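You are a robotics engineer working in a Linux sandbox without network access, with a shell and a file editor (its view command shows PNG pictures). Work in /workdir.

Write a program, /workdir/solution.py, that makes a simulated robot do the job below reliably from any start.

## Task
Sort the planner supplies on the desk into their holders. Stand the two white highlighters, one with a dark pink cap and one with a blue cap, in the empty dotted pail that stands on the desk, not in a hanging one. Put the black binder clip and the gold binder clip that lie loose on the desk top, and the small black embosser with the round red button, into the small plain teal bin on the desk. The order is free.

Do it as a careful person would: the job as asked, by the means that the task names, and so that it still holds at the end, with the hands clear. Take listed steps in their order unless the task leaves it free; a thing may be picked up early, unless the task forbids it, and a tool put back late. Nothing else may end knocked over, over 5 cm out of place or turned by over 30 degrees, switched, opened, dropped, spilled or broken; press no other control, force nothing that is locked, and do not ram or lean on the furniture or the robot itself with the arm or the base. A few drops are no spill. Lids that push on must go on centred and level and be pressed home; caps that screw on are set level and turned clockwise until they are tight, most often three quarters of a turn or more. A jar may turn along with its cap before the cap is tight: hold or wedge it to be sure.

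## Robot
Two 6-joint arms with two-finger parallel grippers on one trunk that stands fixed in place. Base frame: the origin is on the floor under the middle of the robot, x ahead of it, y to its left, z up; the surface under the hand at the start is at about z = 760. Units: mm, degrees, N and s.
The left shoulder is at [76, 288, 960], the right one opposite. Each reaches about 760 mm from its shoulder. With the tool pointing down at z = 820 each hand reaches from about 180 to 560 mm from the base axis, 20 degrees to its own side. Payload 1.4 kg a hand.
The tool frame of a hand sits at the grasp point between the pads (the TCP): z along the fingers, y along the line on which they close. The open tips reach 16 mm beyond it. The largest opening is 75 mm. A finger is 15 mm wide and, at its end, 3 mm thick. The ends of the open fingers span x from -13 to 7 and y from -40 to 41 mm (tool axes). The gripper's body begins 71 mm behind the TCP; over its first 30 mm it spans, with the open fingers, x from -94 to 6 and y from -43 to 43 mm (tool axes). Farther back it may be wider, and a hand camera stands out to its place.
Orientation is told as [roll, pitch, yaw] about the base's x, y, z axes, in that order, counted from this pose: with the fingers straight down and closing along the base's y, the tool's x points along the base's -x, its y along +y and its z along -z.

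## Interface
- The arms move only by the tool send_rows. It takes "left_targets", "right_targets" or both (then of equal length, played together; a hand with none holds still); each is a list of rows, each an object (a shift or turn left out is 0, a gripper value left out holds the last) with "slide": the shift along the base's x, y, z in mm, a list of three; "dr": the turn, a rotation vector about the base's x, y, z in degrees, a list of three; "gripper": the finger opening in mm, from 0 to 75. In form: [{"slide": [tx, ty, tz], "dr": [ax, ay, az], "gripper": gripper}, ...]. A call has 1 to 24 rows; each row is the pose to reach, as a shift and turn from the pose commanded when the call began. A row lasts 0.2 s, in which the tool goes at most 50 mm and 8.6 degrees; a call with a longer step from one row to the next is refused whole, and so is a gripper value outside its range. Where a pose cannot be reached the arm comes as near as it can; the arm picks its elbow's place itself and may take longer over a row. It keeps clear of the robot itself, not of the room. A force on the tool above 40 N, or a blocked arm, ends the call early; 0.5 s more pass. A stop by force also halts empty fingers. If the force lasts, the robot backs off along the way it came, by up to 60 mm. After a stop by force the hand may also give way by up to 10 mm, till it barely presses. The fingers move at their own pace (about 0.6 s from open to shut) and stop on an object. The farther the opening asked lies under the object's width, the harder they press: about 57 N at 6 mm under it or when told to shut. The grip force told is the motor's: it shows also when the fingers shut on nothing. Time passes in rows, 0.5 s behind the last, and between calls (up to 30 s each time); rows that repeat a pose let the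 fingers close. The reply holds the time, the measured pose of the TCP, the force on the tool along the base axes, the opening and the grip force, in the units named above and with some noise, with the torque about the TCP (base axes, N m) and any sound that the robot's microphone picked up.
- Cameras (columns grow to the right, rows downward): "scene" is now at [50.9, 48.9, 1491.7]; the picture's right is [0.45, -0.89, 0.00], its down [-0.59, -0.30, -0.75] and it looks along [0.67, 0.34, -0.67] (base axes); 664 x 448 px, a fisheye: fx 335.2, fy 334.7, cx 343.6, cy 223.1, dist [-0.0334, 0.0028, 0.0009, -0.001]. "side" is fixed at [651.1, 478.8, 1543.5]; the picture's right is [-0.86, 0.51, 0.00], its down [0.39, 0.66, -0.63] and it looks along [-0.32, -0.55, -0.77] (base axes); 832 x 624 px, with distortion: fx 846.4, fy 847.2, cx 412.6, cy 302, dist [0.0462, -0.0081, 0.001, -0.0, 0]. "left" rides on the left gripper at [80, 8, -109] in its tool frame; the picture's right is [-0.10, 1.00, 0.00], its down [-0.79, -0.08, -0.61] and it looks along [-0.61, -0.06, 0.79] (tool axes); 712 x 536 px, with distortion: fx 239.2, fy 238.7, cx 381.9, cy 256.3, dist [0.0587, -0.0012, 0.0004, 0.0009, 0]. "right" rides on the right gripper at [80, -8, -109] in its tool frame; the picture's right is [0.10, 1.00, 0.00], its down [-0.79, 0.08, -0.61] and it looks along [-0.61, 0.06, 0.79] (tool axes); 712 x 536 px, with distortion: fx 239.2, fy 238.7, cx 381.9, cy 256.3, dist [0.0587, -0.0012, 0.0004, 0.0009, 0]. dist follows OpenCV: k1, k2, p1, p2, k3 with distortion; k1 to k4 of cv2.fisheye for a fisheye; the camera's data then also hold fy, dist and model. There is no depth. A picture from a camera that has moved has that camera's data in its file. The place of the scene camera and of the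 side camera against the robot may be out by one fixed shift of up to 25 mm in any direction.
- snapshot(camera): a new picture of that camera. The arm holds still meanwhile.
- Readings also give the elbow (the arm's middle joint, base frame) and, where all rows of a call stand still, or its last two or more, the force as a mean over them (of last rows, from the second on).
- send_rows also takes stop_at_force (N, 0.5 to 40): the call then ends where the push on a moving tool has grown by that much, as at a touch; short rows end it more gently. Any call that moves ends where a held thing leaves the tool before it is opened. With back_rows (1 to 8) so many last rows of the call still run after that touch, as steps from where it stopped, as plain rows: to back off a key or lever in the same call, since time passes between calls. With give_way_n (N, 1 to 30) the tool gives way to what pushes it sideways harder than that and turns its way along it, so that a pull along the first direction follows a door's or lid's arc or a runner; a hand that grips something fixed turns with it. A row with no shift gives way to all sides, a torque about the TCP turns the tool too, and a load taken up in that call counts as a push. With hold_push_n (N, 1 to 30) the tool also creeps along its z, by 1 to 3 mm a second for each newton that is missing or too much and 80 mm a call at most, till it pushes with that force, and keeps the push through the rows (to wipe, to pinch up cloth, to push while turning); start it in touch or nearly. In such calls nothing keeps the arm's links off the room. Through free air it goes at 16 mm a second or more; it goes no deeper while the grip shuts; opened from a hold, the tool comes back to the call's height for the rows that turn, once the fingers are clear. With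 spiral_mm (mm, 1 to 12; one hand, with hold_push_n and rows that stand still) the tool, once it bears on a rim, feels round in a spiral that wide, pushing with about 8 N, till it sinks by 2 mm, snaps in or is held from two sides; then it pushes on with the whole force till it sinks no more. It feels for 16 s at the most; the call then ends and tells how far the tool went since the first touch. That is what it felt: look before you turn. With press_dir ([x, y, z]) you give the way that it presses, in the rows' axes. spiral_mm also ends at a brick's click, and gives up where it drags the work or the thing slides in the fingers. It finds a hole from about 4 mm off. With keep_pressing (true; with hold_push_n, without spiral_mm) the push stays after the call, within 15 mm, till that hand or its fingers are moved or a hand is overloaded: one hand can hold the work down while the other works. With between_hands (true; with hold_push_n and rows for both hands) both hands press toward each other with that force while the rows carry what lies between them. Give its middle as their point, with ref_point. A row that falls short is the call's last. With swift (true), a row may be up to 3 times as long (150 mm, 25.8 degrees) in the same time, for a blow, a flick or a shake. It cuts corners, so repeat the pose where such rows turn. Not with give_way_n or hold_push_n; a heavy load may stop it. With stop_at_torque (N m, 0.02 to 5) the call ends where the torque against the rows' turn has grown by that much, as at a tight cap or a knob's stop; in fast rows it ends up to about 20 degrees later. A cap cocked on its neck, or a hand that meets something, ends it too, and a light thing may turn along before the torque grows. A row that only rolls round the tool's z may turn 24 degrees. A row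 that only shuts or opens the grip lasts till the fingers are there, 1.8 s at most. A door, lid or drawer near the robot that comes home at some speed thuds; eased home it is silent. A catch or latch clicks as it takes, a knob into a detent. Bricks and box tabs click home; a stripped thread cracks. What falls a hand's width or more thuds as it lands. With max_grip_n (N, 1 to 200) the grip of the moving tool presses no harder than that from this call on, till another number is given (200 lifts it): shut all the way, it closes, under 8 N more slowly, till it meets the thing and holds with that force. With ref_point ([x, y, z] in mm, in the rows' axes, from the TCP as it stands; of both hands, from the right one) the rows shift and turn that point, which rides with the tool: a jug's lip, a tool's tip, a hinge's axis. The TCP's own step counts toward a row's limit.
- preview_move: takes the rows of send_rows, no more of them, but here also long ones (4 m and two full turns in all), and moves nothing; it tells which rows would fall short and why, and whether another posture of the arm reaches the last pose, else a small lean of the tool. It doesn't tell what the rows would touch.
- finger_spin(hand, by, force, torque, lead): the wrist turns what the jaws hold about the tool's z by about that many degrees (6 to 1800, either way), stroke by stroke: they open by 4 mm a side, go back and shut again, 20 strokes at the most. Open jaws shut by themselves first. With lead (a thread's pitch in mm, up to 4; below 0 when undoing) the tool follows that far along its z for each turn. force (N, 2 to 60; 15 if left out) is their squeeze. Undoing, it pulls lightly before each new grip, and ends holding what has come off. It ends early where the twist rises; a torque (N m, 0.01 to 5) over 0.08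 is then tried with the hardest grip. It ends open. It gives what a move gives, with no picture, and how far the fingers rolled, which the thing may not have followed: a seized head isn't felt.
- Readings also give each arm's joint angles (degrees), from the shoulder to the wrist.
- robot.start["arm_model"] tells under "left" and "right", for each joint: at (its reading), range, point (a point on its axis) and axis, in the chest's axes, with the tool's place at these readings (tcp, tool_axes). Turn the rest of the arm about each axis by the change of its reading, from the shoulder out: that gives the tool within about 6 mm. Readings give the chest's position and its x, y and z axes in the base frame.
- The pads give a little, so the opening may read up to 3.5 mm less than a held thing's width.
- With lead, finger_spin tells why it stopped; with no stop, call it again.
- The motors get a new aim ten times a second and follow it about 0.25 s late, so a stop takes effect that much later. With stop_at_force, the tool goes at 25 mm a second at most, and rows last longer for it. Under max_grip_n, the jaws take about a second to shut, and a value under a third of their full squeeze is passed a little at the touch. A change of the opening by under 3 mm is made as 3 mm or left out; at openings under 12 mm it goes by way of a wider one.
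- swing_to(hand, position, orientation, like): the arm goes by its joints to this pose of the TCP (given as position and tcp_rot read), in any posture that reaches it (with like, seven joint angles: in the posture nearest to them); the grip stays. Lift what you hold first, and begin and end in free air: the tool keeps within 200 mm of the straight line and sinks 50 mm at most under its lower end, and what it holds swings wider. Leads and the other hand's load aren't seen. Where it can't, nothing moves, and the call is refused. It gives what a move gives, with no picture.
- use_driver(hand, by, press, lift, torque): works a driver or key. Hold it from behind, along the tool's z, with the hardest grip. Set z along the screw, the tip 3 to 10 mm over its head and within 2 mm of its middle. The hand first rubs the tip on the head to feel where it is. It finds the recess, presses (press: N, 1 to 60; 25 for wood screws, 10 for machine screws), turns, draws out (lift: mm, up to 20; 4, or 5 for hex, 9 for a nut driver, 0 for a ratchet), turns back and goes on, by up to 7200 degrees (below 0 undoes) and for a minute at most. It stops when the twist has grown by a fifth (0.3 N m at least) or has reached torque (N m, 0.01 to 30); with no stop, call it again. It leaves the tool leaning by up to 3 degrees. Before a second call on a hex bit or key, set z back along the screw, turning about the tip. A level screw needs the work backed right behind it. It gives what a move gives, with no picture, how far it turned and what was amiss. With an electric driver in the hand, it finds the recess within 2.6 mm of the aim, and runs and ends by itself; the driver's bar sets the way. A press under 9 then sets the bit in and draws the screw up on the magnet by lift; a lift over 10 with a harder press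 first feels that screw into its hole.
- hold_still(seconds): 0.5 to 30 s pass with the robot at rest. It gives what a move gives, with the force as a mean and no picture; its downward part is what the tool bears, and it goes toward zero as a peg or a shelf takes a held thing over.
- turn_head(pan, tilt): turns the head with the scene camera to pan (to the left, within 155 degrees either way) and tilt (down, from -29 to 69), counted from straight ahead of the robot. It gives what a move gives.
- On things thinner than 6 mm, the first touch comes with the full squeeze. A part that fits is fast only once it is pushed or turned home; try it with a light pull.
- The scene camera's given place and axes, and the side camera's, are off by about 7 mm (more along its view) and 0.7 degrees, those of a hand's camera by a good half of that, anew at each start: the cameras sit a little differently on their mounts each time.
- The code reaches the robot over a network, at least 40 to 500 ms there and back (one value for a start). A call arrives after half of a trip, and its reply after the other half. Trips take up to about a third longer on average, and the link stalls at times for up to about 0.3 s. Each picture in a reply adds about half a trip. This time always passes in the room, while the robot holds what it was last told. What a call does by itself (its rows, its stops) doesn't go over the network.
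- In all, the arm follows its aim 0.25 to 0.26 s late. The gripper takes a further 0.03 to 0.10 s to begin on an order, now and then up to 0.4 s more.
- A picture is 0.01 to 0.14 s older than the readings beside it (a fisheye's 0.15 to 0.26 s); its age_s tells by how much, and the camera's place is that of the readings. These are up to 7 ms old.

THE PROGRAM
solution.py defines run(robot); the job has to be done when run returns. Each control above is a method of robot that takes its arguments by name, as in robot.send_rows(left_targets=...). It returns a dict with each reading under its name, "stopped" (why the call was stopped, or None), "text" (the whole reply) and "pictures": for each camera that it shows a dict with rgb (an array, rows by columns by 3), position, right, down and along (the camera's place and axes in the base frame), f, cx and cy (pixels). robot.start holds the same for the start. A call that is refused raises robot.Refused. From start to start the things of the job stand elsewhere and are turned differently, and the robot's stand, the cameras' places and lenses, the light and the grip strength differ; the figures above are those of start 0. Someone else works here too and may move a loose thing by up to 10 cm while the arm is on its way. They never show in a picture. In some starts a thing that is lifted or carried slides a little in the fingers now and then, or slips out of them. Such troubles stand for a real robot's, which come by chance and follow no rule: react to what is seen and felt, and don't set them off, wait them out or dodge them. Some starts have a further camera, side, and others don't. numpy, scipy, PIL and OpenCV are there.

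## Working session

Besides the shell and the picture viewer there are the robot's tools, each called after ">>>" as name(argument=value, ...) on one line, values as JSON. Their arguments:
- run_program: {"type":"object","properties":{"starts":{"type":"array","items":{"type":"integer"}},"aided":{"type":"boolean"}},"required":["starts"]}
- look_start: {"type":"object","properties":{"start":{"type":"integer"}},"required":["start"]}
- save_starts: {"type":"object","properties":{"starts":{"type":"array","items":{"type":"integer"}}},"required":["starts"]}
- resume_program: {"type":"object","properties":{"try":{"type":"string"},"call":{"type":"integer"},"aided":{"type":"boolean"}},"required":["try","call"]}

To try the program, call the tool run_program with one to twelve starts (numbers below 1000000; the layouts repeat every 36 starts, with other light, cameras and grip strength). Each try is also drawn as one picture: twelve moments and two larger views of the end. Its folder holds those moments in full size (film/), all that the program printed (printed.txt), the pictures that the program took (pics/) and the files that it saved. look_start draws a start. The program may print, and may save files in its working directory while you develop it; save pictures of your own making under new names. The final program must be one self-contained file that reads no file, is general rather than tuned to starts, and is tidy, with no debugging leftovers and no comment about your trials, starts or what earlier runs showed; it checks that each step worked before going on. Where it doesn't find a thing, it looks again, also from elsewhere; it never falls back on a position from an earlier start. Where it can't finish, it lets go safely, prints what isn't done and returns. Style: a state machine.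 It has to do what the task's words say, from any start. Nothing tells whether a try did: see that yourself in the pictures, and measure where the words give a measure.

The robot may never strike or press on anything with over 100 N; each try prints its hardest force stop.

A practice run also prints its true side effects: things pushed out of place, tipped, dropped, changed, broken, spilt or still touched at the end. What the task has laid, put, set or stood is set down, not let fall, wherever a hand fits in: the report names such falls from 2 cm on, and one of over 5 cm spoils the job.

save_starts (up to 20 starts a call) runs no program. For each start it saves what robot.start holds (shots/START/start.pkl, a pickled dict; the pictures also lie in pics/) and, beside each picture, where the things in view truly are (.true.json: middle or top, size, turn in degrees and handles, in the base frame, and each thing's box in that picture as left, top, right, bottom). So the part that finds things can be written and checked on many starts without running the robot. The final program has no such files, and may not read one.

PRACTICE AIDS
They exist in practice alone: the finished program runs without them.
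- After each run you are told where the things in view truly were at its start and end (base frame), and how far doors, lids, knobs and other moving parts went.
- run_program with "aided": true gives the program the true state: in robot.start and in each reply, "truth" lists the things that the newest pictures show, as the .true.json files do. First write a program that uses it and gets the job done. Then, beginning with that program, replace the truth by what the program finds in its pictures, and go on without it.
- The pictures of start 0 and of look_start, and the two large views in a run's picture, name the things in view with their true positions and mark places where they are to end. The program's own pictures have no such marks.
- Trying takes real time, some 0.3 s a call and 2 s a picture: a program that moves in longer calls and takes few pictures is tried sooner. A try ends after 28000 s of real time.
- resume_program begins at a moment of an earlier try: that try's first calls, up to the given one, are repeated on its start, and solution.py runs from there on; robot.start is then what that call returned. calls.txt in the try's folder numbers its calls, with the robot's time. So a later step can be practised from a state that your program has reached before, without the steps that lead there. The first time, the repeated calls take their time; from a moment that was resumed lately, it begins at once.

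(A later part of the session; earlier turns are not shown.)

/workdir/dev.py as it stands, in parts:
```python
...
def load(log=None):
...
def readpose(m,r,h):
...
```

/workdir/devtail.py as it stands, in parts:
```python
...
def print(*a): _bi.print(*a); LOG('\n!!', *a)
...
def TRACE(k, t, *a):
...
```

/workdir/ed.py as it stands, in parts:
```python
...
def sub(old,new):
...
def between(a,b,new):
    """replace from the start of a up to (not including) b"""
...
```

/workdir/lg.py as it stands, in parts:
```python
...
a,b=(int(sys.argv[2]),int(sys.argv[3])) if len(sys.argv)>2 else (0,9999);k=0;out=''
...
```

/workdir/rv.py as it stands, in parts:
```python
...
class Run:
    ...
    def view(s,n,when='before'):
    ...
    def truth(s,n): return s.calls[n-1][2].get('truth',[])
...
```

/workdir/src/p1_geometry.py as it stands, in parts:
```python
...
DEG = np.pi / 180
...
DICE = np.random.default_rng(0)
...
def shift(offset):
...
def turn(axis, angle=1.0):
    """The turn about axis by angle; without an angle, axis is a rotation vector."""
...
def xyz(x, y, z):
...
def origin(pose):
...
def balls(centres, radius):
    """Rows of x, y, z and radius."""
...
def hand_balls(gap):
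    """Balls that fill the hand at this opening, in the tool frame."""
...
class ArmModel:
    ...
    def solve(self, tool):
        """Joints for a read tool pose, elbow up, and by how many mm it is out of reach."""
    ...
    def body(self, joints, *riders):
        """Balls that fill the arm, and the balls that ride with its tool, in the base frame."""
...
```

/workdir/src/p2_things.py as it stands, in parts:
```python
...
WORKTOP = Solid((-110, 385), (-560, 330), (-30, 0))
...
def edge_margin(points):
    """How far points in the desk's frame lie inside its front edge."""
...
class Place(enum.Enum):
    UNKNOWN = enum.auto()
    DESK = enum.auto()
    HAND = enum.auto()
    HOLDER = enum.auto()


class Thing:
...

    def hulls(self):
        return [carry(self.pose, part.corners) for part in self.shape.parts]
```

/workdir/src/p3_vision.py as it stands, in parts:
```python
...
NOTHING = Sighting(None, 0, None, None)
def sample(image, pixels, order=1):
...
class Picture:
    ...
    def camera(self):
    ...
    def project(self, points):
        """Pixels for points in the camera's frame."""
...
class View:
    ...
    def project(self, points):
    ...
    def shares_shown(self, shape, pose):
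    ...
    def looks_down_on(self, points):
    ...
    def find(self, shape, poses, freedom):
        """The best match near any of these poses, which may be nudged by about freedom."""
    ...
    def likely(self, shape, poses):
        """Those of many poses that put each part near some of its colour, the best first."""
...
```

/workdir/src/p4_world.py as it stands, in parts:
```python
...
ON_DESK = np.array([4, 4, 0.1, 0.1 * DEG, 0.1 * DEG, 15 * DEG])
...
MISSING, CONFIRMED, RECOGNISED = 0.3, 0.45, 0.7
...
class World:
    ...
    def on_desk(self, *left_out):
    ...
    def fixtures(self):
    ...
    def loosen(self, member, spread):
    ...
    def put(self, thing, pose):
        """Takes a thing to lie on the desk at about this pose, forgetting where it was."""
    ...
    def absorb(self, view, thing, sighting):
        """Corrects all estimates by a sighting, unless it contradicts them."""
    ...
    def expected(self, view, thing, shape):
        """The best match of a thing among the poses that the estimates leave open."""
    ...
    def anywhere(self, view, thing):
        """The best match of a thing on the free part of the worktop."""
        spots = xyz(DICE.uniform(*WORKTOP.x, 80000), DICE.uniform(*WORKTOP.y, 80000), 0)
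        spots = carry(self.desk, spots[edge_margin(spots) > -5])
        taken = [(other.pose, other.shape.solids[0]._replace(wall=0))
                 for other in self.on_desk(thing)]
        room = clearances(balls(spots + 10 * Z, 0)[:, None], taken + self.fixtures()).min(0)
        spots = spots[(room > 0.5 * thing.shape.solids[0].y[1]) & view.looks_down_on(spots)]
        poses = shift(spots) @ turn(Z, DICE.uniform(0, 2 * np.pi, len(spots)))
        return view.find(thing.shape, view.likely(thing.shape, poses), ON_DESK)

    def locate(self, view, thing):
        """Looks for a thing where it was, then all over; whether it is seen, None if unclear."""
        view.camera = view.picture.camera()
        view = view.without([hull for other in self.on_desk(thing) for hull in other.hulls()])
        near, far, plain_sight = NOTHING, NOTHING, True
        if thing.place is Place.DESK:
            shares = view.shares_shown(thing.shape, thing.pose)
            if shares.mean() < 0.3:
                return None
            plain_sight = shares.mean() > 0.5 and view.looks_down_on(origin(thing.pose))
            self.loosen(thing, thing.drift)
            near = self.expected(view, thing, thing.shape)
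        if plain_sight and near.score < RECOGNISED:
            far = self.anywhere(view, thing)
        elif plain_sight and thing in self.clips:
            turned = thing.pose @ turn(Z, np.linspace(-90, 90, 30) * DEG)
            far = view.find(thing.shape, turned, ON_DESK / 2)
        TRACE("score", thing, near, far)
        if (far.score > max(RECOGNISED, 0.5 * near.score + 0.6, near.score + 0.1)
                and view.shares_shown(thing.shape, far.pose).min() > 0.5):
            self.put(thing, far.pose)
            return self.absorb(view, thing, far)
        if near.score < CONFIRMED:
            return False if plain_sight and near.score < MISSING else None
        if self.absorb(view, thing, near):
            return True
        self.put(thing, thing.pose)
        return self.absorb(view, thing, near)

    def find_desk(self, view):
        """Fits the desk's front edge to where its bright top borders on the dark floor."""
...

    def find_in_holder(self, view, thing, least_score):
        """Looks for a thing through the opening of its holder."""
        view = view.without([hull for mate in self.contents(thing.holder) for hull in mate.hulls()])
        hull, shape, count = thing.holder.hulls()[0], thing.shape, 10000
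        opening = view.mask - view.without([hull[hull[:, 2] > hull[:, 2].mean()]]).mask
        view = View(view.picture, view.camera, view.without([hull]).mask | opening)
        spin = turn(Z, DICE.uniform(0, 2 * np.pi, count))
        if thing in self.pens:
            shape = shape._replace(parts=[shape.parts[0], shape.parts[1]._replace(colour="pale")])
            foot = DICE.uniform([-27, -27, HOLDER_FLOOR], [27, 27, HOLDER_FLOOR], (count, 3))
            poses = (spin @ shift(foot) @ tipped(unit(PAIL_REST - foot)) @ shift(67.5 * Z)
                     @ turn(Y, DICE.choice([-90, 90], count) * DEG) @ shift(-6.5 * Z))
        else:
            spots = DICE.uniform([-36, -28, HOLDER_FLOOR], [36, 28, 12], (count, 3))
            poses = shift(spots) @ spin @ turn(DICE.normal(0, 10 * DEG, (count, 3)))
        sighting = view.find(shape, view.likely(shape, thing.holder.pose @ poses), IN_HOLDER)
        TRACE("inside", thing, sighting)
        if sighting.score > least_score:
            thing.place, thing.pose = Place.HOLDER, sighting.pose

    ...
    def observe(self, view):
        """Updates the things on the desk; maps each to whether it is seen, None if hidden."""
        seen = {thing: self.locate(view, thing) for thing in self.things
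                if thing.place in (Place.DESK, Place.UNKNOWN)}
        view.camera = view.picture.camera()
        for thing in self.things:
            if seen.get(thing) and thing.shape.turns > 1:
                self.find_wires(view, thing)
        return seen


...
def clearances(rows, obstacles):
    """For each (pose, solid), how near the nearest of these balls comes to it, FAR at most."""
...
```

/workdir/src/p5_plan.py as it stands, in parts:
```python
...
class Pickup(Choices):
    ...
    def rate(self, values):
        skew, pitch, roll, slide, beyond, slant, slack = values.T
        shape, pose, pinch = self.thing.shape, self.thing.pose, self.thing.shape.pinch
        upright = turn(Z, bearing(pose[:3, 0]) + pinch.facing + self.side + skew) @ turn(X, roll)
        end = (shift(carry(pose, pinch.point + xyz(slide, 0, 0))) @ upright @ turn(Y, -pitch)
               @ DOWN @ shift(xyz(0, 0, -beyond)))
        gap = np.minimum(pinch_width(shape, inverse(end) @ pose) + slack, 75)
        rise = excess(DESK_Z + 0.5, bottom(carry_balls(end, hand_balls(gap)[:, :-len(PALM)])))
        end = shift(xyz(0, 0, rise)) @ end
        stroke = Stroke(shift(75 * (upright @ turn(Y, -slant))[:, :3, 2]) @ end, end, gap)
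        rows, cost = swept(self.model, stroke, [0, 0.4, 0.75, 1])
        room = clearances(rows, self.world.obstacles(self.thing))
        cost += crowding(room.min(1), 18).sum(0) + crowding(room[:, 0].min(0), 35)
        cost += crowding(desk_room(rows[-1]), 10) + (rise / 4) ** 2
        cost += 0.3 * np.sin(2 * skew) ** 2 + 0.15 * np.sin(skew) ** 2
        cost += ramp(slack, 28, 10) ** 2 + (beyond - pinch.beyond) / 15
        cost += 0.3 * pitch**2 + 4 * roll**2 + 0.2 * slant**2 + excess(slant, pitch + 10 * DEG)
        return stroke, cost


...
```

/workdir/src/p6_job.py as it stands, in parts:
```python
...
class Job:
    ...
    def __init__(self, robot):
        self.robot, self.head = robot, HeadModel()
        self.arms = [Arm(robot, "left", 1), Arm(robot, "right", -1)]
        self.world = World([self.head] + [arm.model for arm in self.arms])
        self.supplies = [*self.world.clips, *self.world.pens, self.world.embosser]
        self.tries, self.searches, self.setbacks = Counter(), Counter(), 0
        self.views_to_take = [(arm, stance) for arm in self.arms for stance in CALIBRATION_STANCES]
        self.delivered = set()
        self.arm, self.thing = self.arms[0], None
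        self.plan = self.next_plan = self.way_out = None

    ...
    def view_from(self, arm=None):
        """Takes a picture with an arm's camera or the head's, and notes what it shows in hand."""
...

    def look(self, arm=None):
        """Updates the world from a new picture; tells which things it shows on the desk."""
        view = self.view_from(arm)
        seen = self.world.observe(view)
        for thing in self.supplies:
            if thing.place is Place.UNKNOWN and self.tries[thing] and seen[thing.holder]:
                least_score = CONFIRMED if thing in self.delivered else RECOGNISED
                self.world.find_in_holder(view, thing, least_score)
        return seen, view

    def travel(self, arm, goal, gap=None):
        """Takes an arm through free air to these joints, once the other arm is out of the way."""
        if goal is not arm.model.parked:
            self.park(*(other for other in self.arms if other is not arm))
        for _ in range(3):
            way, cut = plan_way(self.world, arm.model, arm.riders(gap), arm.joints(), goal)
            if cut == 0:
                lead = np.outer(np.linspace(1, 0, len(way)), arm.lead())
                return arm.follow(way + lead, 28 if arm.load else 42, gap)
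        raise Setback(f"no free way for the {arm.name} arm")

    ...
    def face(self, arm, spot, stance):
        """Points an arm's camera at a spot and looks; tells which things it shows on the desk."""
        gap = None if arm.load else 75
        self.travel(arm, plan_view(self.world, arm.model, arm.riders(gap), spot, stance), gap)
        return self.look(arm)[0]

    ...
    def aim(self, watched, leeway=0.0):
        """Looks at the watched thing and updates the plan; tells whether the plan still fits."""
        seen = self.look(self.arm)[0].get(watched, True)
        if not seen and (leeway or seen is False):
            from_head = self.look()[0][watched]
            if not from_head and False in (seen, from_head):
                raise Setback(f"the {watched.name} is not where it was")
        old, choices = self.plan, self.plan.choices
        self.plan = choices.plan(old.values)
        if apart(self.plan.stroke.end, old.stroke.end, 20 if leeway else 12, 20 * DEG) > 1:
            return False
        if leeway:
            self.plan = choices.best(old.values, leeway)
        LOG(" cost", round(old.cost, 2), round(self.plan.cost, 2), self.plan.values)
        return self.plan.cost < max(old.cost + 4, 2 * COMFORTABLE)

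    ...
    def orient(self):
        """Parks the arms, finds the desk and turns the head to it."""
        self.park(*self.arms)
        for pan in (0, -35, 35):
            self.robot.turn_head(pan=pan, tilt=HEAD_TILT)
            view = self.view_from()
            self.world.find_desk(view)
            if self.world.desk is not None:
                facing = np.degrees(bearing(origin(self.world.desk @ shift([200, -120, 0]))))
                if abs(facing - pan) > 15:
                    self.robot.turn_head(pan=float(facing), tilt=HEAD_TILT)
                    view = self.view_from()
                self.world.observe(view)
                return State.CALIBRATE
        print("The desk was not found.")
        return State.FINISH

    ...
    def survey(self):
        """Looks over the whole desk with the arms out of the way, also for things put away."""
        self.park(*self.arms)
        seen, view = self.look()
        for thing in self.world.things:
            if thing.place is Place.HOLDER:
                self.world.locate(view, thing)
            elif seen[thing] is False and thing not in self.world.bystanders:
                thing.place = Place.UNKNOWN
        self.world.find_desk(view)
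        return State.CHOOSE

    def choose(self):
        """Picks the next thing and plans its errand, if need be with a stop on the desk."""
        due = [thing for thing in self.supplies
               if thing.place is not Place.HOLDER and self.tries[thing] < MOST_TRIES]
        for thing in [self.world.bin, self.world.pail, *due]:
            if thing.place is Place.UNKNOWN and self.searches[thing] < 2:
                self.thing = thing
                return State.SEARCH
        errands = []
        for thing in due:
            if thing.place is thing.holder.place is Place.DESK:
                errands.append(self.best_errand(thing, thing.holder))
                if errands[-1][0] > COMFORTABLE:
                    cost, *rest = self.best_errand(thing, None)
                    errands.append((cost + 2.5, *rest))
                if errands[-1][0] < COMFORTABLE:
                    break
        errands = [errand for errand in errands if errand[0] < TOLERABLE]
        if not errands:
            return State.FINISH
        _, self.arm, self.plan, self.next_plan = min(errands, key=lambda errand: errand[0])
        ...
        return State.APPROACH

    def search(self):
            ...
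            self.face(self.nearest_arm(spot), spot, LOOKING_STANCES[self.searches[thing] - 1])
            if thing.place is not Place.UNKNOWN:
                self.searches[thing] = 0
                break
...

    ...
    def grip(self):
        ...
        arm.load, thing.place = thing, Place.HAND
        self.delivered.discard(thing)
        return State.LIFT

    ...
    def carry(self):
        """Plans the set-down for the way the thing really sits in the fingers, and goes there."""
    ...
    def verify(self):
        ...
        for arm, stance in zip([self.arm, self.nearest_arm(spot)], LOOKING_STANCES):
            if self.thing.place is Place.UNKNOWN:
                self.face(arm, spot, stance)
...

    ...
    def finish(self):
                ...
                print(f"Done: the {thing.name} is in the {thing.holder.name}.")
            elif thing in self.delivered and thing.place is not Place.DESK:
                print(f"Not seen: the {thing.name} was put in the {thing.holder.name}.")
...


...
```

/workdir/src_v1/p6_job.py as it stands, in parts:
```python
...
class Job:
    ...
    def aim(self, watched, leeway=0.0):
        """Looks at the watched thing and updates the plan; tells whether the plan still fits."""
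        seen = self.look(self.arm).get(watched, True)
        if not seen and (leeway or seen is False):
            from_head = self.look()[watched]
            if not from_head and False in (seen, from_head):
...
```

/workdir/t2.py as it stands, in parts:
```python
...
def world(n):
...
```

View /workdir/v/b.png

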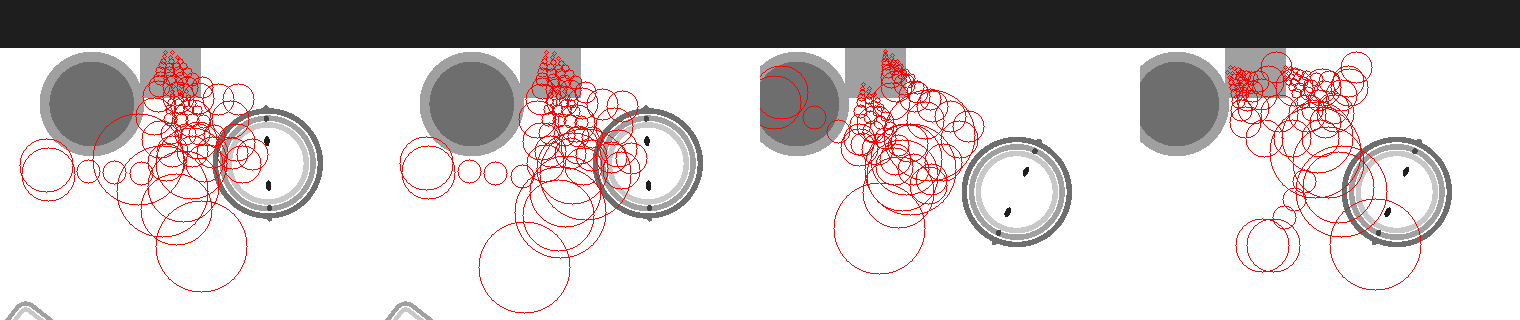

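```bash
cd /workdir && python3 - <<'EOF'
from ed import *
between('''        spots = xyz(DICE.uniform(*WORKTOP.x''','    def locate(','''        taken = self.fixtures() + [(other.pose, other.shape.solids[0]._replace(wall=0))
                                   for other in self.on_desk(thing, *self.pens, *self.clips)]

        def free(spots):
            return clearances(balls(spots + 10 * Z, 0)[:, None], taken).min(0) > 12

        spots = xyz(DICE.uniform(*WORKTOP.x, 80000), DICE.uniform(*WORKTOP.y, 80000), 0)
        spots = carry(self.desk, spots[edge_margin(spots) > -5])
        spots = spots[free(spots) & view.looks_down_on(spots)]
        poses = shift(spots) @ turn(Z, DICE.uniform(0, 2 * np.pi, len(spots)))
        sighting = view.find(thing.shape, view.likely(thing.shape, poses), ON_DESK)
        return sighting if sighting.score > 0 and free(origin(sighting.pose))[0] else NOTHING

''')
between('''        near, far, plain_sight = NOTHING''','''        if self.absorb(view, thing, near):''','''        near, far, plain_sight = NOTHING, NOTHING, True
        middle = thing.hulls()[0].mean(0, keepdims=True)
        if thing.place is Place.DESK:
            shares = view.shares_shown(thing.shape, thing.pose)
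            if shares.mean() < 0.3:
                return None
            plain_sight = shares[0] > 0.5 and view.looks_down_on(origin(thing.pose))
            self.loosen(thing, thing.drift)
            near = self.expected(view, thing, thing.shape)
        if plain_sight and near.score < RECOGNISED:
            far = self.anywhere(view, thing)
        elif plain_sight and thing in self.clips:
            turned = thing.pose @ turn(Z, np.linspace(-90, 90, 30) * DEG)
            far = view.find(thing.shape, turned, ON_DESK / 2)
        TRACE("score", thing, near, far)
        rival = CONFIRMED if thing.place is Place.HOLDER else near.score
        if (far.score > max(RECOGNISED, 0.5 * rival + 0.6, rival + 0.1)
                and view.shares_shown(thing.shape, far.pose).min() > 0.5):
            self.put(thing, far.pose)
            return self.absorb(view, thing, far)
        if near.score < CONFIRMED:
            lit = sample(view.picture.colours["dark"], view.project(middle))[0] < 0.5
            return False if plain_sight and lit and near.score < MISSING else None
''')
sub('''    HAND = enum.auto()
''','''    HAND = enum.auto()
    RELEASED = enum.auto()  # let go in its holder, and not seen since
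''')
sub('''    def hulls(self):''','''    def missing(self):
        return self.place in (Place.UNKNOWN, Place.RELEASED)

    def hulls(self):''')
sub('def find_in_holder(self, view, thing, least_score):','def find_in_holder(self, view, thing):')
sub('if sighting.score > least_score:','if sighting.score > (CONFIRMED if thing.place is Place.RELEASED else RECOGNISED):')
between('''        """Updates the things on the desk; maps''','''        view.camera = view.picture.camera()''','''        """Updates the things; maps each to whether it is seen on the desk, None if unclear."""
        seen = dict.fromkeys(self.things)
        for thing in self.things:
            if thing.missing() and thing.held is not None and seen[thing.holder]:
                self.find_in_holder(view, thing)
            if thing.missing() or thing.place is Place.DESK:
                seen[thing] = self.locate(view, thing)
''')
sub('if seen.get(thing) and thing.shape.turns > 1:','if seen[thing] and thing.shape.turns > 1:')
sub('        self.delivered = set()\n','')
between('    def look(self','    def travel(','''    def look(self, arm=None):
        return self.world.observe(self.view_from(arm))

''')
sub('return self.look(arm)[0]','return self.look(arm)')
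sub('self.look(self.arm)[0].get','self.look(self.arm).get')
sub('self.look()[0][watched]','self.look()[watched]')
between('''        seen, view = self.look()''','        self.world.find_desk(view)','''        view = self.view_from()
        for thing, seen in self.world.observe(view).items():
            if thing.place is Place.HOLDER:
                self.world.locate(view, thing)
            elif seen is False and thing in self.world.on_desk(*self.world.bystanders):
                thing.place = Place.UNKNOWN
''')
sub('if thing.place is Place.UNKNOWN and self.searches[thing] < 2:','if thing.missing() and self.searches[thing] < 2:')
sub('            if thing.place is not Place.UNKNOWN:\n','            if not thing.missing():\n')
sub('        self.delivered.discard(thing)\n','')
sub('''            thing.place = Place.UNKNOWN
            self.delivered.add(thing)
''','''            thing.place = Place.RELEASED
''')
sub('if self.thing.place is Place.UNKNOWN:','if self.thing.missing():')
sub('elif thing in self.delivered and thing.place is not Place.DESK:','elif thing.place in (Place.HOLDER, Place.RELEASED):')
sub('''roll, slide, beyond, slant, slack = values.T''','''roll, slide, beyond, slant, slack = values.T''')
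EOF
python3 build.py
```

```text
1584 lines
```

>>> run_program(starts=[1,12,5,23], aided=true)

```text
start 1: the program ran to its end; ended at 383 s after 182 calls; force stops 0; side effects: none; picture: runs/010_start1/film.png
truly, at the start (base frame, mm): highlighter middle [430.0, -18.0, 766.0], turned -83.0 degrees; highlighter middle [372.0, -165.0, 766.0], turned 136.0 degrees; flower embosser middle [655.0, 82.0, 770.0], turned -102.0 degrees; mini bin middle [400.0, 281.0, 790.0], turned 35.0 degrees; binder clip middle [563.0, 67.0, 768.0], turned 109.0 degrees; binder clip middle [503.0, 70.0, 768.0], turned -107.0 degrees; dotted pail middle [533.0, -92.0, 845.0], turned 112.0 degrees; washi tape roll middle [500.0, 380.0, 767.0], turned -90.0 degrees; artificial succulent middle [645.0, 197.0, 827.0], turned -90.0 degrees; embosser button middle [654.0, 79.0, 801.0], slid to -0.0 (shut 0.0, open 7.0)
truly, at the end (base frame, mm): highlighter middle [520.0, -119.0, 831.0], turned 91.0 degrees; third dotted pail top [533.0, -92.0, 764.0], turned 112.0 degrees; highlighter middle [536.0, -99.0, 831.0], turned -110.0 degrees; flower embosser middle [398.0, 273.0, 789.0], turned -131.0 degrees; mini bin middle [400.0, 281.0, 790.0], turned 34.0 degrees; binder clip middle [413.0, 311.0, 788.0], turned 44.0 degrees; binder clip middle [409.0, 295.0, 772.0], turned -135.0 degrees; paint brush middle [435.0, 660.0, 764.0], turned -87.0 degrees
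truly, parts that move: embosser button slides from 0 (shut) to 7 (open) mm: -0 at the start, -0 to 0.8 on the way, -0 at the end; hutch drawer slides from 0 (shut) to 164 (open) mm: 0 at the start, 0 to 0 on the way, 0 at the end; foil press heat dial turns from 0 (shut) to 100 (open) degrees: 0 at the start, 0 to 0 on the way, 0 at the end; leather album cover turns from 0 (shut) to 175 (open) degrees: 0 at the start, 0 to 0 on the way, 0 at the end; second striped planner cover turns from 0 (shut) to 175 (open) degrees: 0 at the start, 0 to 0 on the way, 0 at the end; first striped planner cover turns from 0 (shut) to 175 (open) degrees: 0 at the start, 0 to 0 on the way, 0 at the end
Done: the gold clip is in the bin.
Not done: the black clip is not in the bin.
Done: the blue highlighter is in the pail.
Done: the pink highlighter is in the pail.
Done: the embosser is in the bin.
real 487 cpu 53 calls 182 pics 59

start 12: the program ran to its end; ended at 300 s after 176 calls; force stops 0; side effects: none; picture: runs/010_start12/film.png
truly, at the start (base frame, mm): highlighter middle [276.0, -280.0, 766.0], turned -127.0 degrees; highlighter middle [305.0, -192.0, 766.0], turned -142.0 degrees; flower embosser middle [477.0, -333.0, 770.0], turned -156.0 degrees; mini bin middle [475.0, -96.0, 790.0], turned -5.0 degrees; binder clip middle [328.0, -304.0, 768.0], turned -128.0 degrees; binder clip middle [308.0, -118.0, 768.0], turned 154.0 degrees; dotted pail middle [375.0, -419.0, 845.0], turned -119.0 degrees; embosser button middle [474.0, -334.0, 801.0], slid to -0.0 (shut 0.0, open 7.0); note block middle [576.0, -417.0, 949.0], turned -135.0 degrees; clip tray middle [530.0, -497.0, 951.0], turned -135.0 degrees; note holder middle [575.0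, -416.0, 944.0], turned -135.0 degrees; page flag box middle [502.0, -523.0, 1102.0], turned -140.0 degrees; page flag box lid middle [502.0, -523.0, 1109.0], turned -140.0 degrees; highlighter middle [455.0, -584.0, 941.0], turned -45.0 degrees; artificial succulent middle [560.0, -281.0, 827.0], turned -135.0 degrees; label pad middle [520.0, -541.0, 1089.0], turned -133.0 degrees
truly, at the end (base frame, mm): highlighter middle [349.0, -415.0, 830.0], turned -7.0 degrees; third dotted pail top [375.0, -419.0, 764.0], turned -119.0 degrees; highlighter middle [346.0, -432.0, 831.0], turned 44.0 degrees; flower embosser middle [476.0, -100.0, 783.0], turned -93.0 degrees; mini bin middle [474.0, -96.0, 790.0], turned -5.0 degrees; binder clip middle [508.0, -100.0, 780.0], turned -95.0 degrees; binder clip middle [446.0, -105.0, 772.0], turned 175.0 degrees; felt pen middle [32.0, -660.0, 821.0], turned -138.0 degrees; foil press middle [49.0, -684.0, 792.0], turned -135.0 degrees; leather album cover middle [308.0, -749.0, 905.0], turned to 0.0 degrees (shut 0.0, open 175.0); leather album middle [317.0, -737.0, 905.0], turned -135.0 degrees; journal card box lid middle [384.0, -651.0, 972.0], turned -134.0 degrees; striped planner middle [289.0, -775.0, 874.0], turned -135.0 degrees; striped planner middle [244.0, -815.0, 873.0], turned -135.0 degrees; first striped planner cover middle [272.0, -796.0, 874.0], turned to 0.0 degrees (shut 0.0, open 175.0); journal card box middle [384.0, -651.0, 963.0], turned -134.0 degrees
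truly, parts that move: embosser button slides from 0 (shut) to 7 (open) mm: -0 at the start, -0 to -0 on the way, -0 at the end; leather album cover turns from 0 (shut) to 175 (open) degrees: 0 at the start, 0 to 0 on the way, 0 at the end; first striped planner cover turns from 0 (shut) to 175 (open) degrees: 0 at the start, 0 to 0 on the way, 0 at the end; hutch drawer slides from 0 (shut) to 164 (open) mm: 0 at the start, 0 to 0 on the way, 0 at the end
Done: the gold clip is in the bin.
Done: the black clip is in the bin.
Done: the blue highlighter is in the pail.
Done: the pink highlighter is in the pail.
Done: the embosser is in the bin.
real 404 cpu 42 calls 176 pics 61

start 5: the program ran to its end; ended at 397 s after 203 calls; force stops 0; side effects: mini bin tipped; mini bin was pushed out of place; embosser is still touched; mini bin is still touched; embosser button is still touched; picture: runs/010_start5/film.png
truly, at the start (base frame, mm): highlighter middle [423.0, -153.0, 766.0], turned 145.0 degrees; highlighter middle [454.0, -5.0, 766.0], turned 118.0 degrees; flower embosser middle [623.0, 5.0, 770.0], turned 46.0 degrees; mini bin middle [433.0, 210.0, 790.0], turned 100.0 degrees; binder clip middle [609.0, 103.0, 768.0], turned 171.0 degrees; binder clip middle [567.0, 113.0, 768.0], turned -3.0 degrees; felt pen middle [589.0, -494.0, 821.0], turned -93.0 degrees; washi tape roll middle [550.0, 330.0, 767.0], turned -90.0 degrees; foil press middle [618.0, -499.0, 792.0], turned -90.0 degrees; embosser button middle [626.0, 7.0, 801.0], slid to -0.0 (shut 0.0, open 7.0); artificial succulent middle [695.0, 147.0, 827.0], turned -90.0 degrees
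truly, at the end (base frame, mm): highlighter middle [668.0, -108.0, 824.0], turned -137.0 degrees; highlighter middle [671.0, -138.0, 826.0], turned 94.0 degrees; flower embosser middle [159.0, 630.0, 1007.0], turned 179.0 degrees; mini bin middle [143.0, 622.0, 1006.0], turned 168.0 degrees; binder clip middle [113.0, 615.0, 987.0], turned -12.0 degrees; binder clip middle [119.0, 625.0, 976.0], turned -12.0 degrees; embosser button middle [158.0, 610.0, 1031.0], slid to -0.0 (shut 0.0, open 7.0); paint brush middle [485.0, 610.0, 764.0], turned -87.0 degrees
truly, parts that move: embosser button slides from 0 (shut) to 7 (open) mm: -0 at the start, -0 to 3.5 on the way, -0 at the end; hutch drawer slides from 0 (shut) to 164 (open) mm: 0 at the start, 0 to 0 on the way, 0 at the end
Not seen: the gold clip was put in the bin.
Not done: the black clip is not in the bin.
Done: the blue highlighter is in the pail.
Done: the pink highlighter is in the pail.
Not seen: the embosser was put in the bin.
real 569 cpu 53 calls 203 pics 74

start 23: the program ran to its end; ended at 372 s after 201 calls; force stops 0; side effects: none; picture: runs/010_start23/film.png
truly, at the start (base frame, mm): highlighter middle [372.0, -39.0, 766.0], turned 89.0 degrees; highlighter middle [410.0, -203.0, 766.0], turned -3.0 degrees; flower embosser middle [649.0, 60.0, 770.0], turned -7.0 degrees; mini bin middle [418.0, 201.0, 790.0], turned -65.0 degrees; binder clip middle [576.0, -45.0, 768.0], turned -96.0 degrees; binder clip middle [469.0, 56.0, 768.0], turned -143.0 degrees; dotted pail middle [475.0, -95.0, 845.0], turned -35.0 degrees; washi tape roll middle [500.0, 330.0, 767.0], turned -90.0 degrees; artificial succulent middle [645.0, 147.0, 827.0], turned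 -90.0 degrees; embosser button middle [652.0, 59.0, 801.0], slid to -0.0 (shut 0.0, open 7.0)
truly, at the end (base frame, mm): highlighter middle [472.0, -125.0, 831.0], turned -72.0 degrees; third dotted pail top [475.0, -95.0, 764.0], turned -35.0 degrees; highlighter middle [484.0, -72.0, 829.0], turned -101.0 degrees; flower embosser middle [419.0, 196.0, 794.0], turned -78.0 degrees; mini bin middle [417.0, 202.0, 790.0], turned -66.0 degrees; binder clip middle [392.0, 217.0, 788.0], turned -132.0 degrees; binder clip middle [402.0, 213.0, 772.0], turned -161.0 degrees; paint brush middle [435.0, 610.0, 764.0], turned -87.0 degrees; foil press power button middle [522.0, -677.0, 818.0], slid to -0.0 (shut 0.0, open 2.0)
truly, parts that move: embosser button slides from 0 (shut) to 7 (open) mm: -0 at the start, -0 to 1.3 on the way, -0 at the end; foil press power button slides from 0 (shut) to 2 (open) mm: -0 at the start, -0 to -0 on the way, -0 at the end; hutch drawer slides from 0 (shut) to 164 (open) mm: 0 at the start, 0 to 0 on the way, 0 at the end; leather album cover turns from 0 (shut) to 175 (open) degrees: 0 at the start, 0 to 0 on the way, 0 at the end; first striped planner cover turns from 0 (shut) to 175 (open) degrees: 0 at the start, 0 to 0 on the way, 0 at the end; foil press heat dial turns from 0 (shut) to 100 (open) degrees: 0 at the start, 0 to 0 on the way, 0 at the end; stapler arm turns from 0 (shut) to 9 (open) degrees: -0 at the start, -0 to -0 on the way, -0 at the end
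grip: the fingers missed the blue highlighter
survey: the right arm fell short
Done: the gold clip is in the bin.
Done: the black clip is in the bin.
Done: the blue highlighter is in the pail.
Done: the pink highlighter is in the pail.
Done: the embosser is in the bin.
real 476 cpu 42 calls 201 pics 64
```

```bash
cd /workdir && export OMP_NUM_THREADS=1; python3 lg.py 010_start5 | grep -n -A30 "errands embosser" | cut -c1-330; echo; python3 lg.py 010_start1 | grep -A30 "errands embosser" | cut -c1-330;  python3 lg.py 010_start23 | grep -B3 -A3 '!! [gs]' | cut -c1-330
```

```text
43:CHOOSE pink r errands black clip bin [5.7, 6.7, 62.7, 18.8] errands black clip None [4.2, 5.4, 58.4, 13.6] errands embosser bin [2.6, 2.0, 2.0, 46.8]
44-APPROACH embosser l . . |115L cost 0.4 0.34 [1.55 0.71 0.04 0. 4. 0.25 25.67] . . . |119L black 0.97(30) cost 0.34 0.34 [1.55 0.71 0.04 0. 4. 0.25 25.67] . . . |123L cost 0.34 0.34 [1.55 0.71 0.04 0. 4. 0.25 25.67]
45-GRIP embosser l .
46-LIFT embosser l . |126L held:embos 0.96>1.10 [-3.7 0.1 4.6 -0. -2.9 0.3]
47-CARRY embosser l cost 1.02 [0.37 0.12 -0.12 -6.63 -5.63 19.42 0. 0. ] .
48-LOWER embosser l |128L held:embos 1.20>1.23 [0.2 -0.6 -0.4 0.5 0.6 -0.8] cost 1.02 1.02 . . |131L cost 1.02 1.02 . . . |135L cost 1.02 1.02
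49-RELEASE embosser l . .
50-VERIFY embosser l . |139L bin 0.59/0.44 inside:embos 0.67
51-SURVEY embosser l . |141S blue 0.00/0.28 pink 0.00/0.44 embos 0.00/0.30 gold 0.00
52-CHOOSE embosser l errands black clip bin [6.0, 6.2, 41.8, 12.0] errands black clip None [4.0, 5.6, 33.3, 6.7]
53-APPROACH black l . . |144L cost 3.7 3.68 [0. 0.28 0.24 0. 9.95 -0.07 13.66] . . . |148L cost 3.68 3.68 [0. 0.28 0.24 0. 9.95 -0.07 13.66] . . . . |153L cost 3.68 3.67 [0. 0.28 0.24 0. 9.95 -0.07 13.66]
54-GRIP black l .
55-LIFT black l . |156L held:black 0.57>0.77 [-1.1 0.1 0.2 -0.4 2.8 0.1]
56-CARRY black l cost 2.04 [0.31 0.16 0.26 10.13 6.1 5.63 0. 0. ] .
57-LOWER black l |158L held:black 0.94>1.01 [-0.3 -0.1 -0.1 0. -0.2 0. ] bin 0.56/0.26 cost 2.04 2.04 . . |161L bin 0.54/0.39 cost 2.04 2.05
58-  162 l t291 n6 at[440.7 220.8 806.7] lag[8.6 5.7 16. ] F[1 2 8] g25.1 ## heard: click err[4.4 5.3 1.3] |163L bin 0.42/0.64 cost 2.05 2.05
59-RELEASE black l . .
60-VERIFY black l . |167L bin -0.03/0.40 pail 0.40/0.48 black 0.00/0.89 . |169L bin -0.04/0.47 black 0.00/0.70
61-SURVEY black l . |171S bin 0.00/0.25 black 0.00 blue 0.00/0.25 pink 0.00/0.43 embos 0.00/0.29 gold 0.00/0.22
62-CHOOSE black l
63-SEARCH bin l . |173R bin 0.00 black 0.00/0.89 . |175R bin 0.00 black 0.00/0.54 . . |178L bin 0.00/0.29 pail 0.16/0.46 black 0.00/0.36 . |180L tips 0.50(20) bin 0.00/0.43 pail 0.42 black 0.00 . |182L bin 0.00/0.39 black 0.00/0.63 . |184L tips 0.51(16) bin 0.00/0.25 black 0.00
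64-CHOOSE bin l
65-SEARCH bin l . . |187R bin 0.00 black 0.00/0.99 . |189R bin 0.00/0.32 black 0.00 . . |192L tips 0.45(90) bin 0.00/0.45 black 0.00/0.64 . |194L bin 0.00/0.49 black 0.00 . |196L bin 0.00/0.44 black 0.00/0.59 . |198L bin 0.00 black 0.00
66-CHOOSE bin l
67-SEARCH black l . |200L bin 0.00 black 0.00 . |202L bin 0.00/0.36 pail 0.58/0.76(35) black 0.00/0.83
68-CHOOSE black l
69-FINISH black l .
70-!! Not seen: the gold clip was put in the bin.
71-!! Not done: the black clip is not in the bin.
72-!! Done: the blue highlighter is in the pail.
73-!! Done: the pink highlighter is in the pail.

CHOOSE pink r errands black clip bin [198.1, 246.2, 139.3, 193.0] errands black clip None [196.2, 244.7, 129.0, 184.3] errands embosser bin [1.9, 1.9, 16.2, 3.2]
APPROACH embosser l . |153L black 0.59(44) cost 0.75 0.69 [-1.33 0.8 0.03 0. 6.73 0.22 22.6 ] . . . |157L cost 0.69 0.69 [-1.33 0.8 0.03 0. 6.73 0.22 22.6 ] . . . . |162L black 0.67(22) cost 0.69 0.7 [-1.33 0.8 0.03 0. 6.73 0.22 22.6 ]
GRIP embosser l .
LIFT embosser l . |165L held:embos 0.79>0.86 [1.9 0. 0.1 0.2 5.6 0.1] black 0.31
CARRY embosser l cost 0.96 [-0.63 0.11 -0.12 0.85 4.84 19.02 0. 0. ] .
LOWER embosser l |167L held:embos 0.99>1.04 [0.8 -0.1 -1.3 0.1 2.1 0.2] cost 0.96 0.95 . . . |171L cost 0.95 0.95 . . . . |176L cost 0.95 0.95
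RELEASE embosser l . .
VERIFY embosser l . |180L bin 0.58/0.44 inside:embos 0.75 black 0.24/0.98
SURVEY embosser l . |182S black 0.35 blue 0.00/0.29 pink 0.00/0.15 embos 0.00/0.38 gold 0.00/0.32
CHOOSE embosser l errands black clip bin [261.2, 248.8, 235.7, 119.0] errands black clip None [256.6, 245.8, 223.9, 109.8]
FINISH embosser l
!! Done: the gold clip is in the bin.
!! Not done: the black clip is not in the bin.
!! Done: the blue highlighter is in the pail.
!! Done: the pink highlighter is in the pail.
!! Done: the embosser is in the bin.
!! real 487 cpu 53 calls 182 pics 59
CHOOSE black l errands blue highlighter pail [1.6, 2.5, 0.4, 26.8]
APPROACH blue r . |86R embos 0.63/0.67(53) cost 0.21 0.15 [0. -0.06 0.03 56. 10. 0.08 21.36] . . . . |91R cost 0.15 0.15 [0. -0.06 0.03 56. 10. 0.08 21.36] . |93R cost 0.15 0.15 [0. -0.06 0.03 56. 10. 0.08 21.36]
GRIP blue r .
!! grip: the fingers missed the blue highlighter
RECOVER blue r . .
CALIBRATE blue r
SURVEY blue r
  97 r t188 n23 at[157.6 -444.5 947.4] lag[37.1 166.4 -71.6] F[1 -2 2] g33.0 ## right hand out of reach, approached as far as the arm can: row 17 (row 17: the arm would meet the robot's body; short by 17.0 mm and 4.0 degrees)
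!! survey: the right arm fell short
RECOVER blue r
CALIBRATE blue r
SURVEY blue r . |99S blue 0.00/0.83 embos 0.97(37) gold 0.00/0.27 black 0.00/0.60
```

```bash
cd /workdir && export OMP_NUM_THREADS=1; python3 lg.py 010_start1 | grep -A4 "RELEASE black" | cut -c1-330;  M=1 V=1 python3 lg.py 010_start23 84 97| cut -c1-200; python3 ph.py 010_start5 167:black 173:black 187:black 202:black; cp v/a.png v/b.png;  python3 ph.py 010_start1 180:black 153:black;python3 -c "
import cv2,numpy as np
b=cv2.imread('v/b.png');b[480:,480:]=cv2.imread('v/a.png')[:,:960];cv2.imwrite('v/b.png',b)"; S=1 C=130,0,630,400 N=3 python3 rv.py 010_start23 86 91 93
python3 - <<'EOF'
from rv import *
m=load();R=Run('010_start23',m)
for n in(83,86,91,93,99): print(n,[(t['centre'],t['yaw']) for t in R.truth(n) if t['name']=='highlighter'], m.origin(R.world(n,'after')[1].pens[0].pose) if n in R.by else '')
M,W=R.world(99);q=M['right'].solve(readpose(m,R.calls[96][2],'right'))[0];print(q/m.DEG);b=M['right'].body(q,m.hand_balls(33));c=m.clearances(b[:,None],W.fixtures())[4:];print(c.min(1),b[c.argmin(1)])
EOF
```

```text
RELEASE black l . .
VERIFY black l . |78L inside:black 0.53
SURVEY black l . |80S gold 0.00/0.47 black 0.00/0.85
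CHOOSE black l errands black clip bin [221.0, 244.5, 201.8, 347.7] errands black clip None [221.6, 243.1, 194.0, 340.4] errands blue highlighter pail [49.2, 1.4, 0.2, 1.0]
APPROACH blue r . . |83R cost 0.03 0.01 [0. -0.1 -0. 50. 10. -0.02 27.18] . . . |87R cost 0.01 0.01 [0. -0.1 -0. 50. 10. -0.02 27.18] . . . . |92R tips 0.53(43) cost 0.01 0.01 [0. -0.1 -0. 50. 10. -0.02 27.18]

pic 84 scene: bin 1.06 pail 1.10 blue 0.34/0.32 pink 1.10 embos 1.04 plant 1.23 tape 1.57 gold 0.00/0.20 black 0.00desk [323.65 -41.18] -60.6 -1.05
== CHOOSE black clip left errands blue highlighter pail [1.6, 2.5, 0.4, 26.8]
== APPROACH blue highlighter right
  85 r t169 n21 at[463.6 -214. 854.5] lag[-1.8 -1.4 2.6] F[-10 -2 0] g32.4
pic 86 right: tips 0.99 pail 0.94 blue 0.91 pink 0.78 embos 0.63/0.67(53) cost 0.21 0.15 [0. -0.06 0.03 56. 10. 0.08 21.36]
  87 r t171 n4 at[463.2 -214.1 843.8] lag[-0.4 -1.7 -6.1] F[6 1 0] g32.4 err[2. -0.1 -8.1]
  88 r t172 n4 at[460.7 -214.4 852. ] lag[-0.7 -2.2 -5.8] F[7 2 0] g32.4 err[-0.5 -0.4 0.2]
  89 r t174 n4 at[463.7 -213.1 847. ] lag[0.5 -1.7 4.6] F[0 -1 1] g32.4 err[1.3 0.6 10.1]
  90 r t176 n6 at[465.4 -211.5 813.9] lag[1.7 -0.1 8. ] F[-4 -2 2] g32.4 err[0.7 1.5 3.2]
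pic 91 right: tips 0.78 pail 1.23 blue 0.82 pink 0.95 cost 0.15 0.15 [0. -0.06 0.03 56. 10. 0.08 21.36]
  92 r t178 n5 at[469. -205.2 792. ] lag[4.2 7.4 14.5] F[-4 0 4] g32.1 err[1.8 7.1 5.9]
pic 93 right: tips 0.43 pail 0.95 blue 0.72 pink 0.89 cost 0.15 0.15 [0. -0.06 0.03 56. 10. 0.08 21.36]
== GRIP blue highlighter right
  94 r t180 n2 at[465.1 -207.4 788.5] lag[1.8 2.6 9.9] F[-4 0 3] g0.0
!! grip: the fingers missed the blue highlighter
== RECOVER blue highlighter right
  95 r t181 n2 at[465.7 -200.5 789.3] lag[2.3 9.6 10.9] F[-2 3 3] g32.7
  96 r t183 n7 at[457.3 -221.3 833.5] lag[-3. 1.8 -8.6] F[0 0 -1] g33.0 err[-3.9 -7.3 -18.3]
== CALIBRATE blue highlighter right
== SURVEY blue highlighter right
  97 r t188 n23 at[157.6 -444.5 947.4] lag[37.1 166.4 -71.6] F[1 -2 2] g33.0 ## right hand out of reach, approached as far as the arm can: row 17 (row 17: the arm would meet the robot's body; short by
!! survey: the right arm fell short
== RECOVER blue highlighter right
== CALIBRATE blue highlighter right
== SURVEY blue highlighter right
167:black 0.67 [ 317. -158.   -0.] [0.5]
173:black 0.95 [ 304.6 -104.7    0.2] [0.3]
180:black 1.06 [271.1 158.1   0.1] [0.4]
153:black 0.46 [ 314.9 -355.7    0.1] [1.]
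83 [([372.0, -39.0, 766.0], 89.0), ([410.0, -203.0, 766.0], -3.0)] 
86 [([372.0, -39.0, 766.0], 89.0), ([410.0, -203.0, 766.0], -3.0), ([785.0, -141.0, 941.0], 0.0)] [ 411.  -208.5  760.7]
91 [([372.0, -39.0, 766.0], 89.0), ([410.0, -203.0, 766.0], -3.0)] [ 411.4 -208.4  760.7]
93 [([372.0, -39.0, 766.0], 89.0), ([410.0, -203.0, 766.0], -3.0)] [ 411.4 -208.1  760.8]
99 [([372.0, -39.0, 766.0], 89.0), ([410.0, -192.0, 766.0], -1.0)] [ 413.8 -199.   759.9]
[-59.7 -36.9  46.8  53.6  -0.    3.8]
[38.4 69.5 -1.  70. ] [[ 174.  -436.3  932.3    2. ]
 [   6.4 -181.5 1170.8   52. ]
 [ 101.5 -329.  1024.    25. ]
 [  35.  -230.3 1095.7   52. ]]Traceback (most recent call last):
  File "/workdir/ph.py", line 6, in <module>
    v=v.without([h for o in W.on_desk(t) for h in o.hulls()]);s=W.anywhere(v,t);print(a,round(s.score,2),m.origin(m.inverse(W.desk)@s.pose),v.shares_shown(t.shape,s.pose))
                                                                                                                  ~~~~~~~~~~~~~~~~~^~~~~~~
ValueError: matmul: Input operand 1 does not have enough dimensions (has 0, gufunc core with signature (n?,k),(k,m?)->(n?,m?) requires 1)
```

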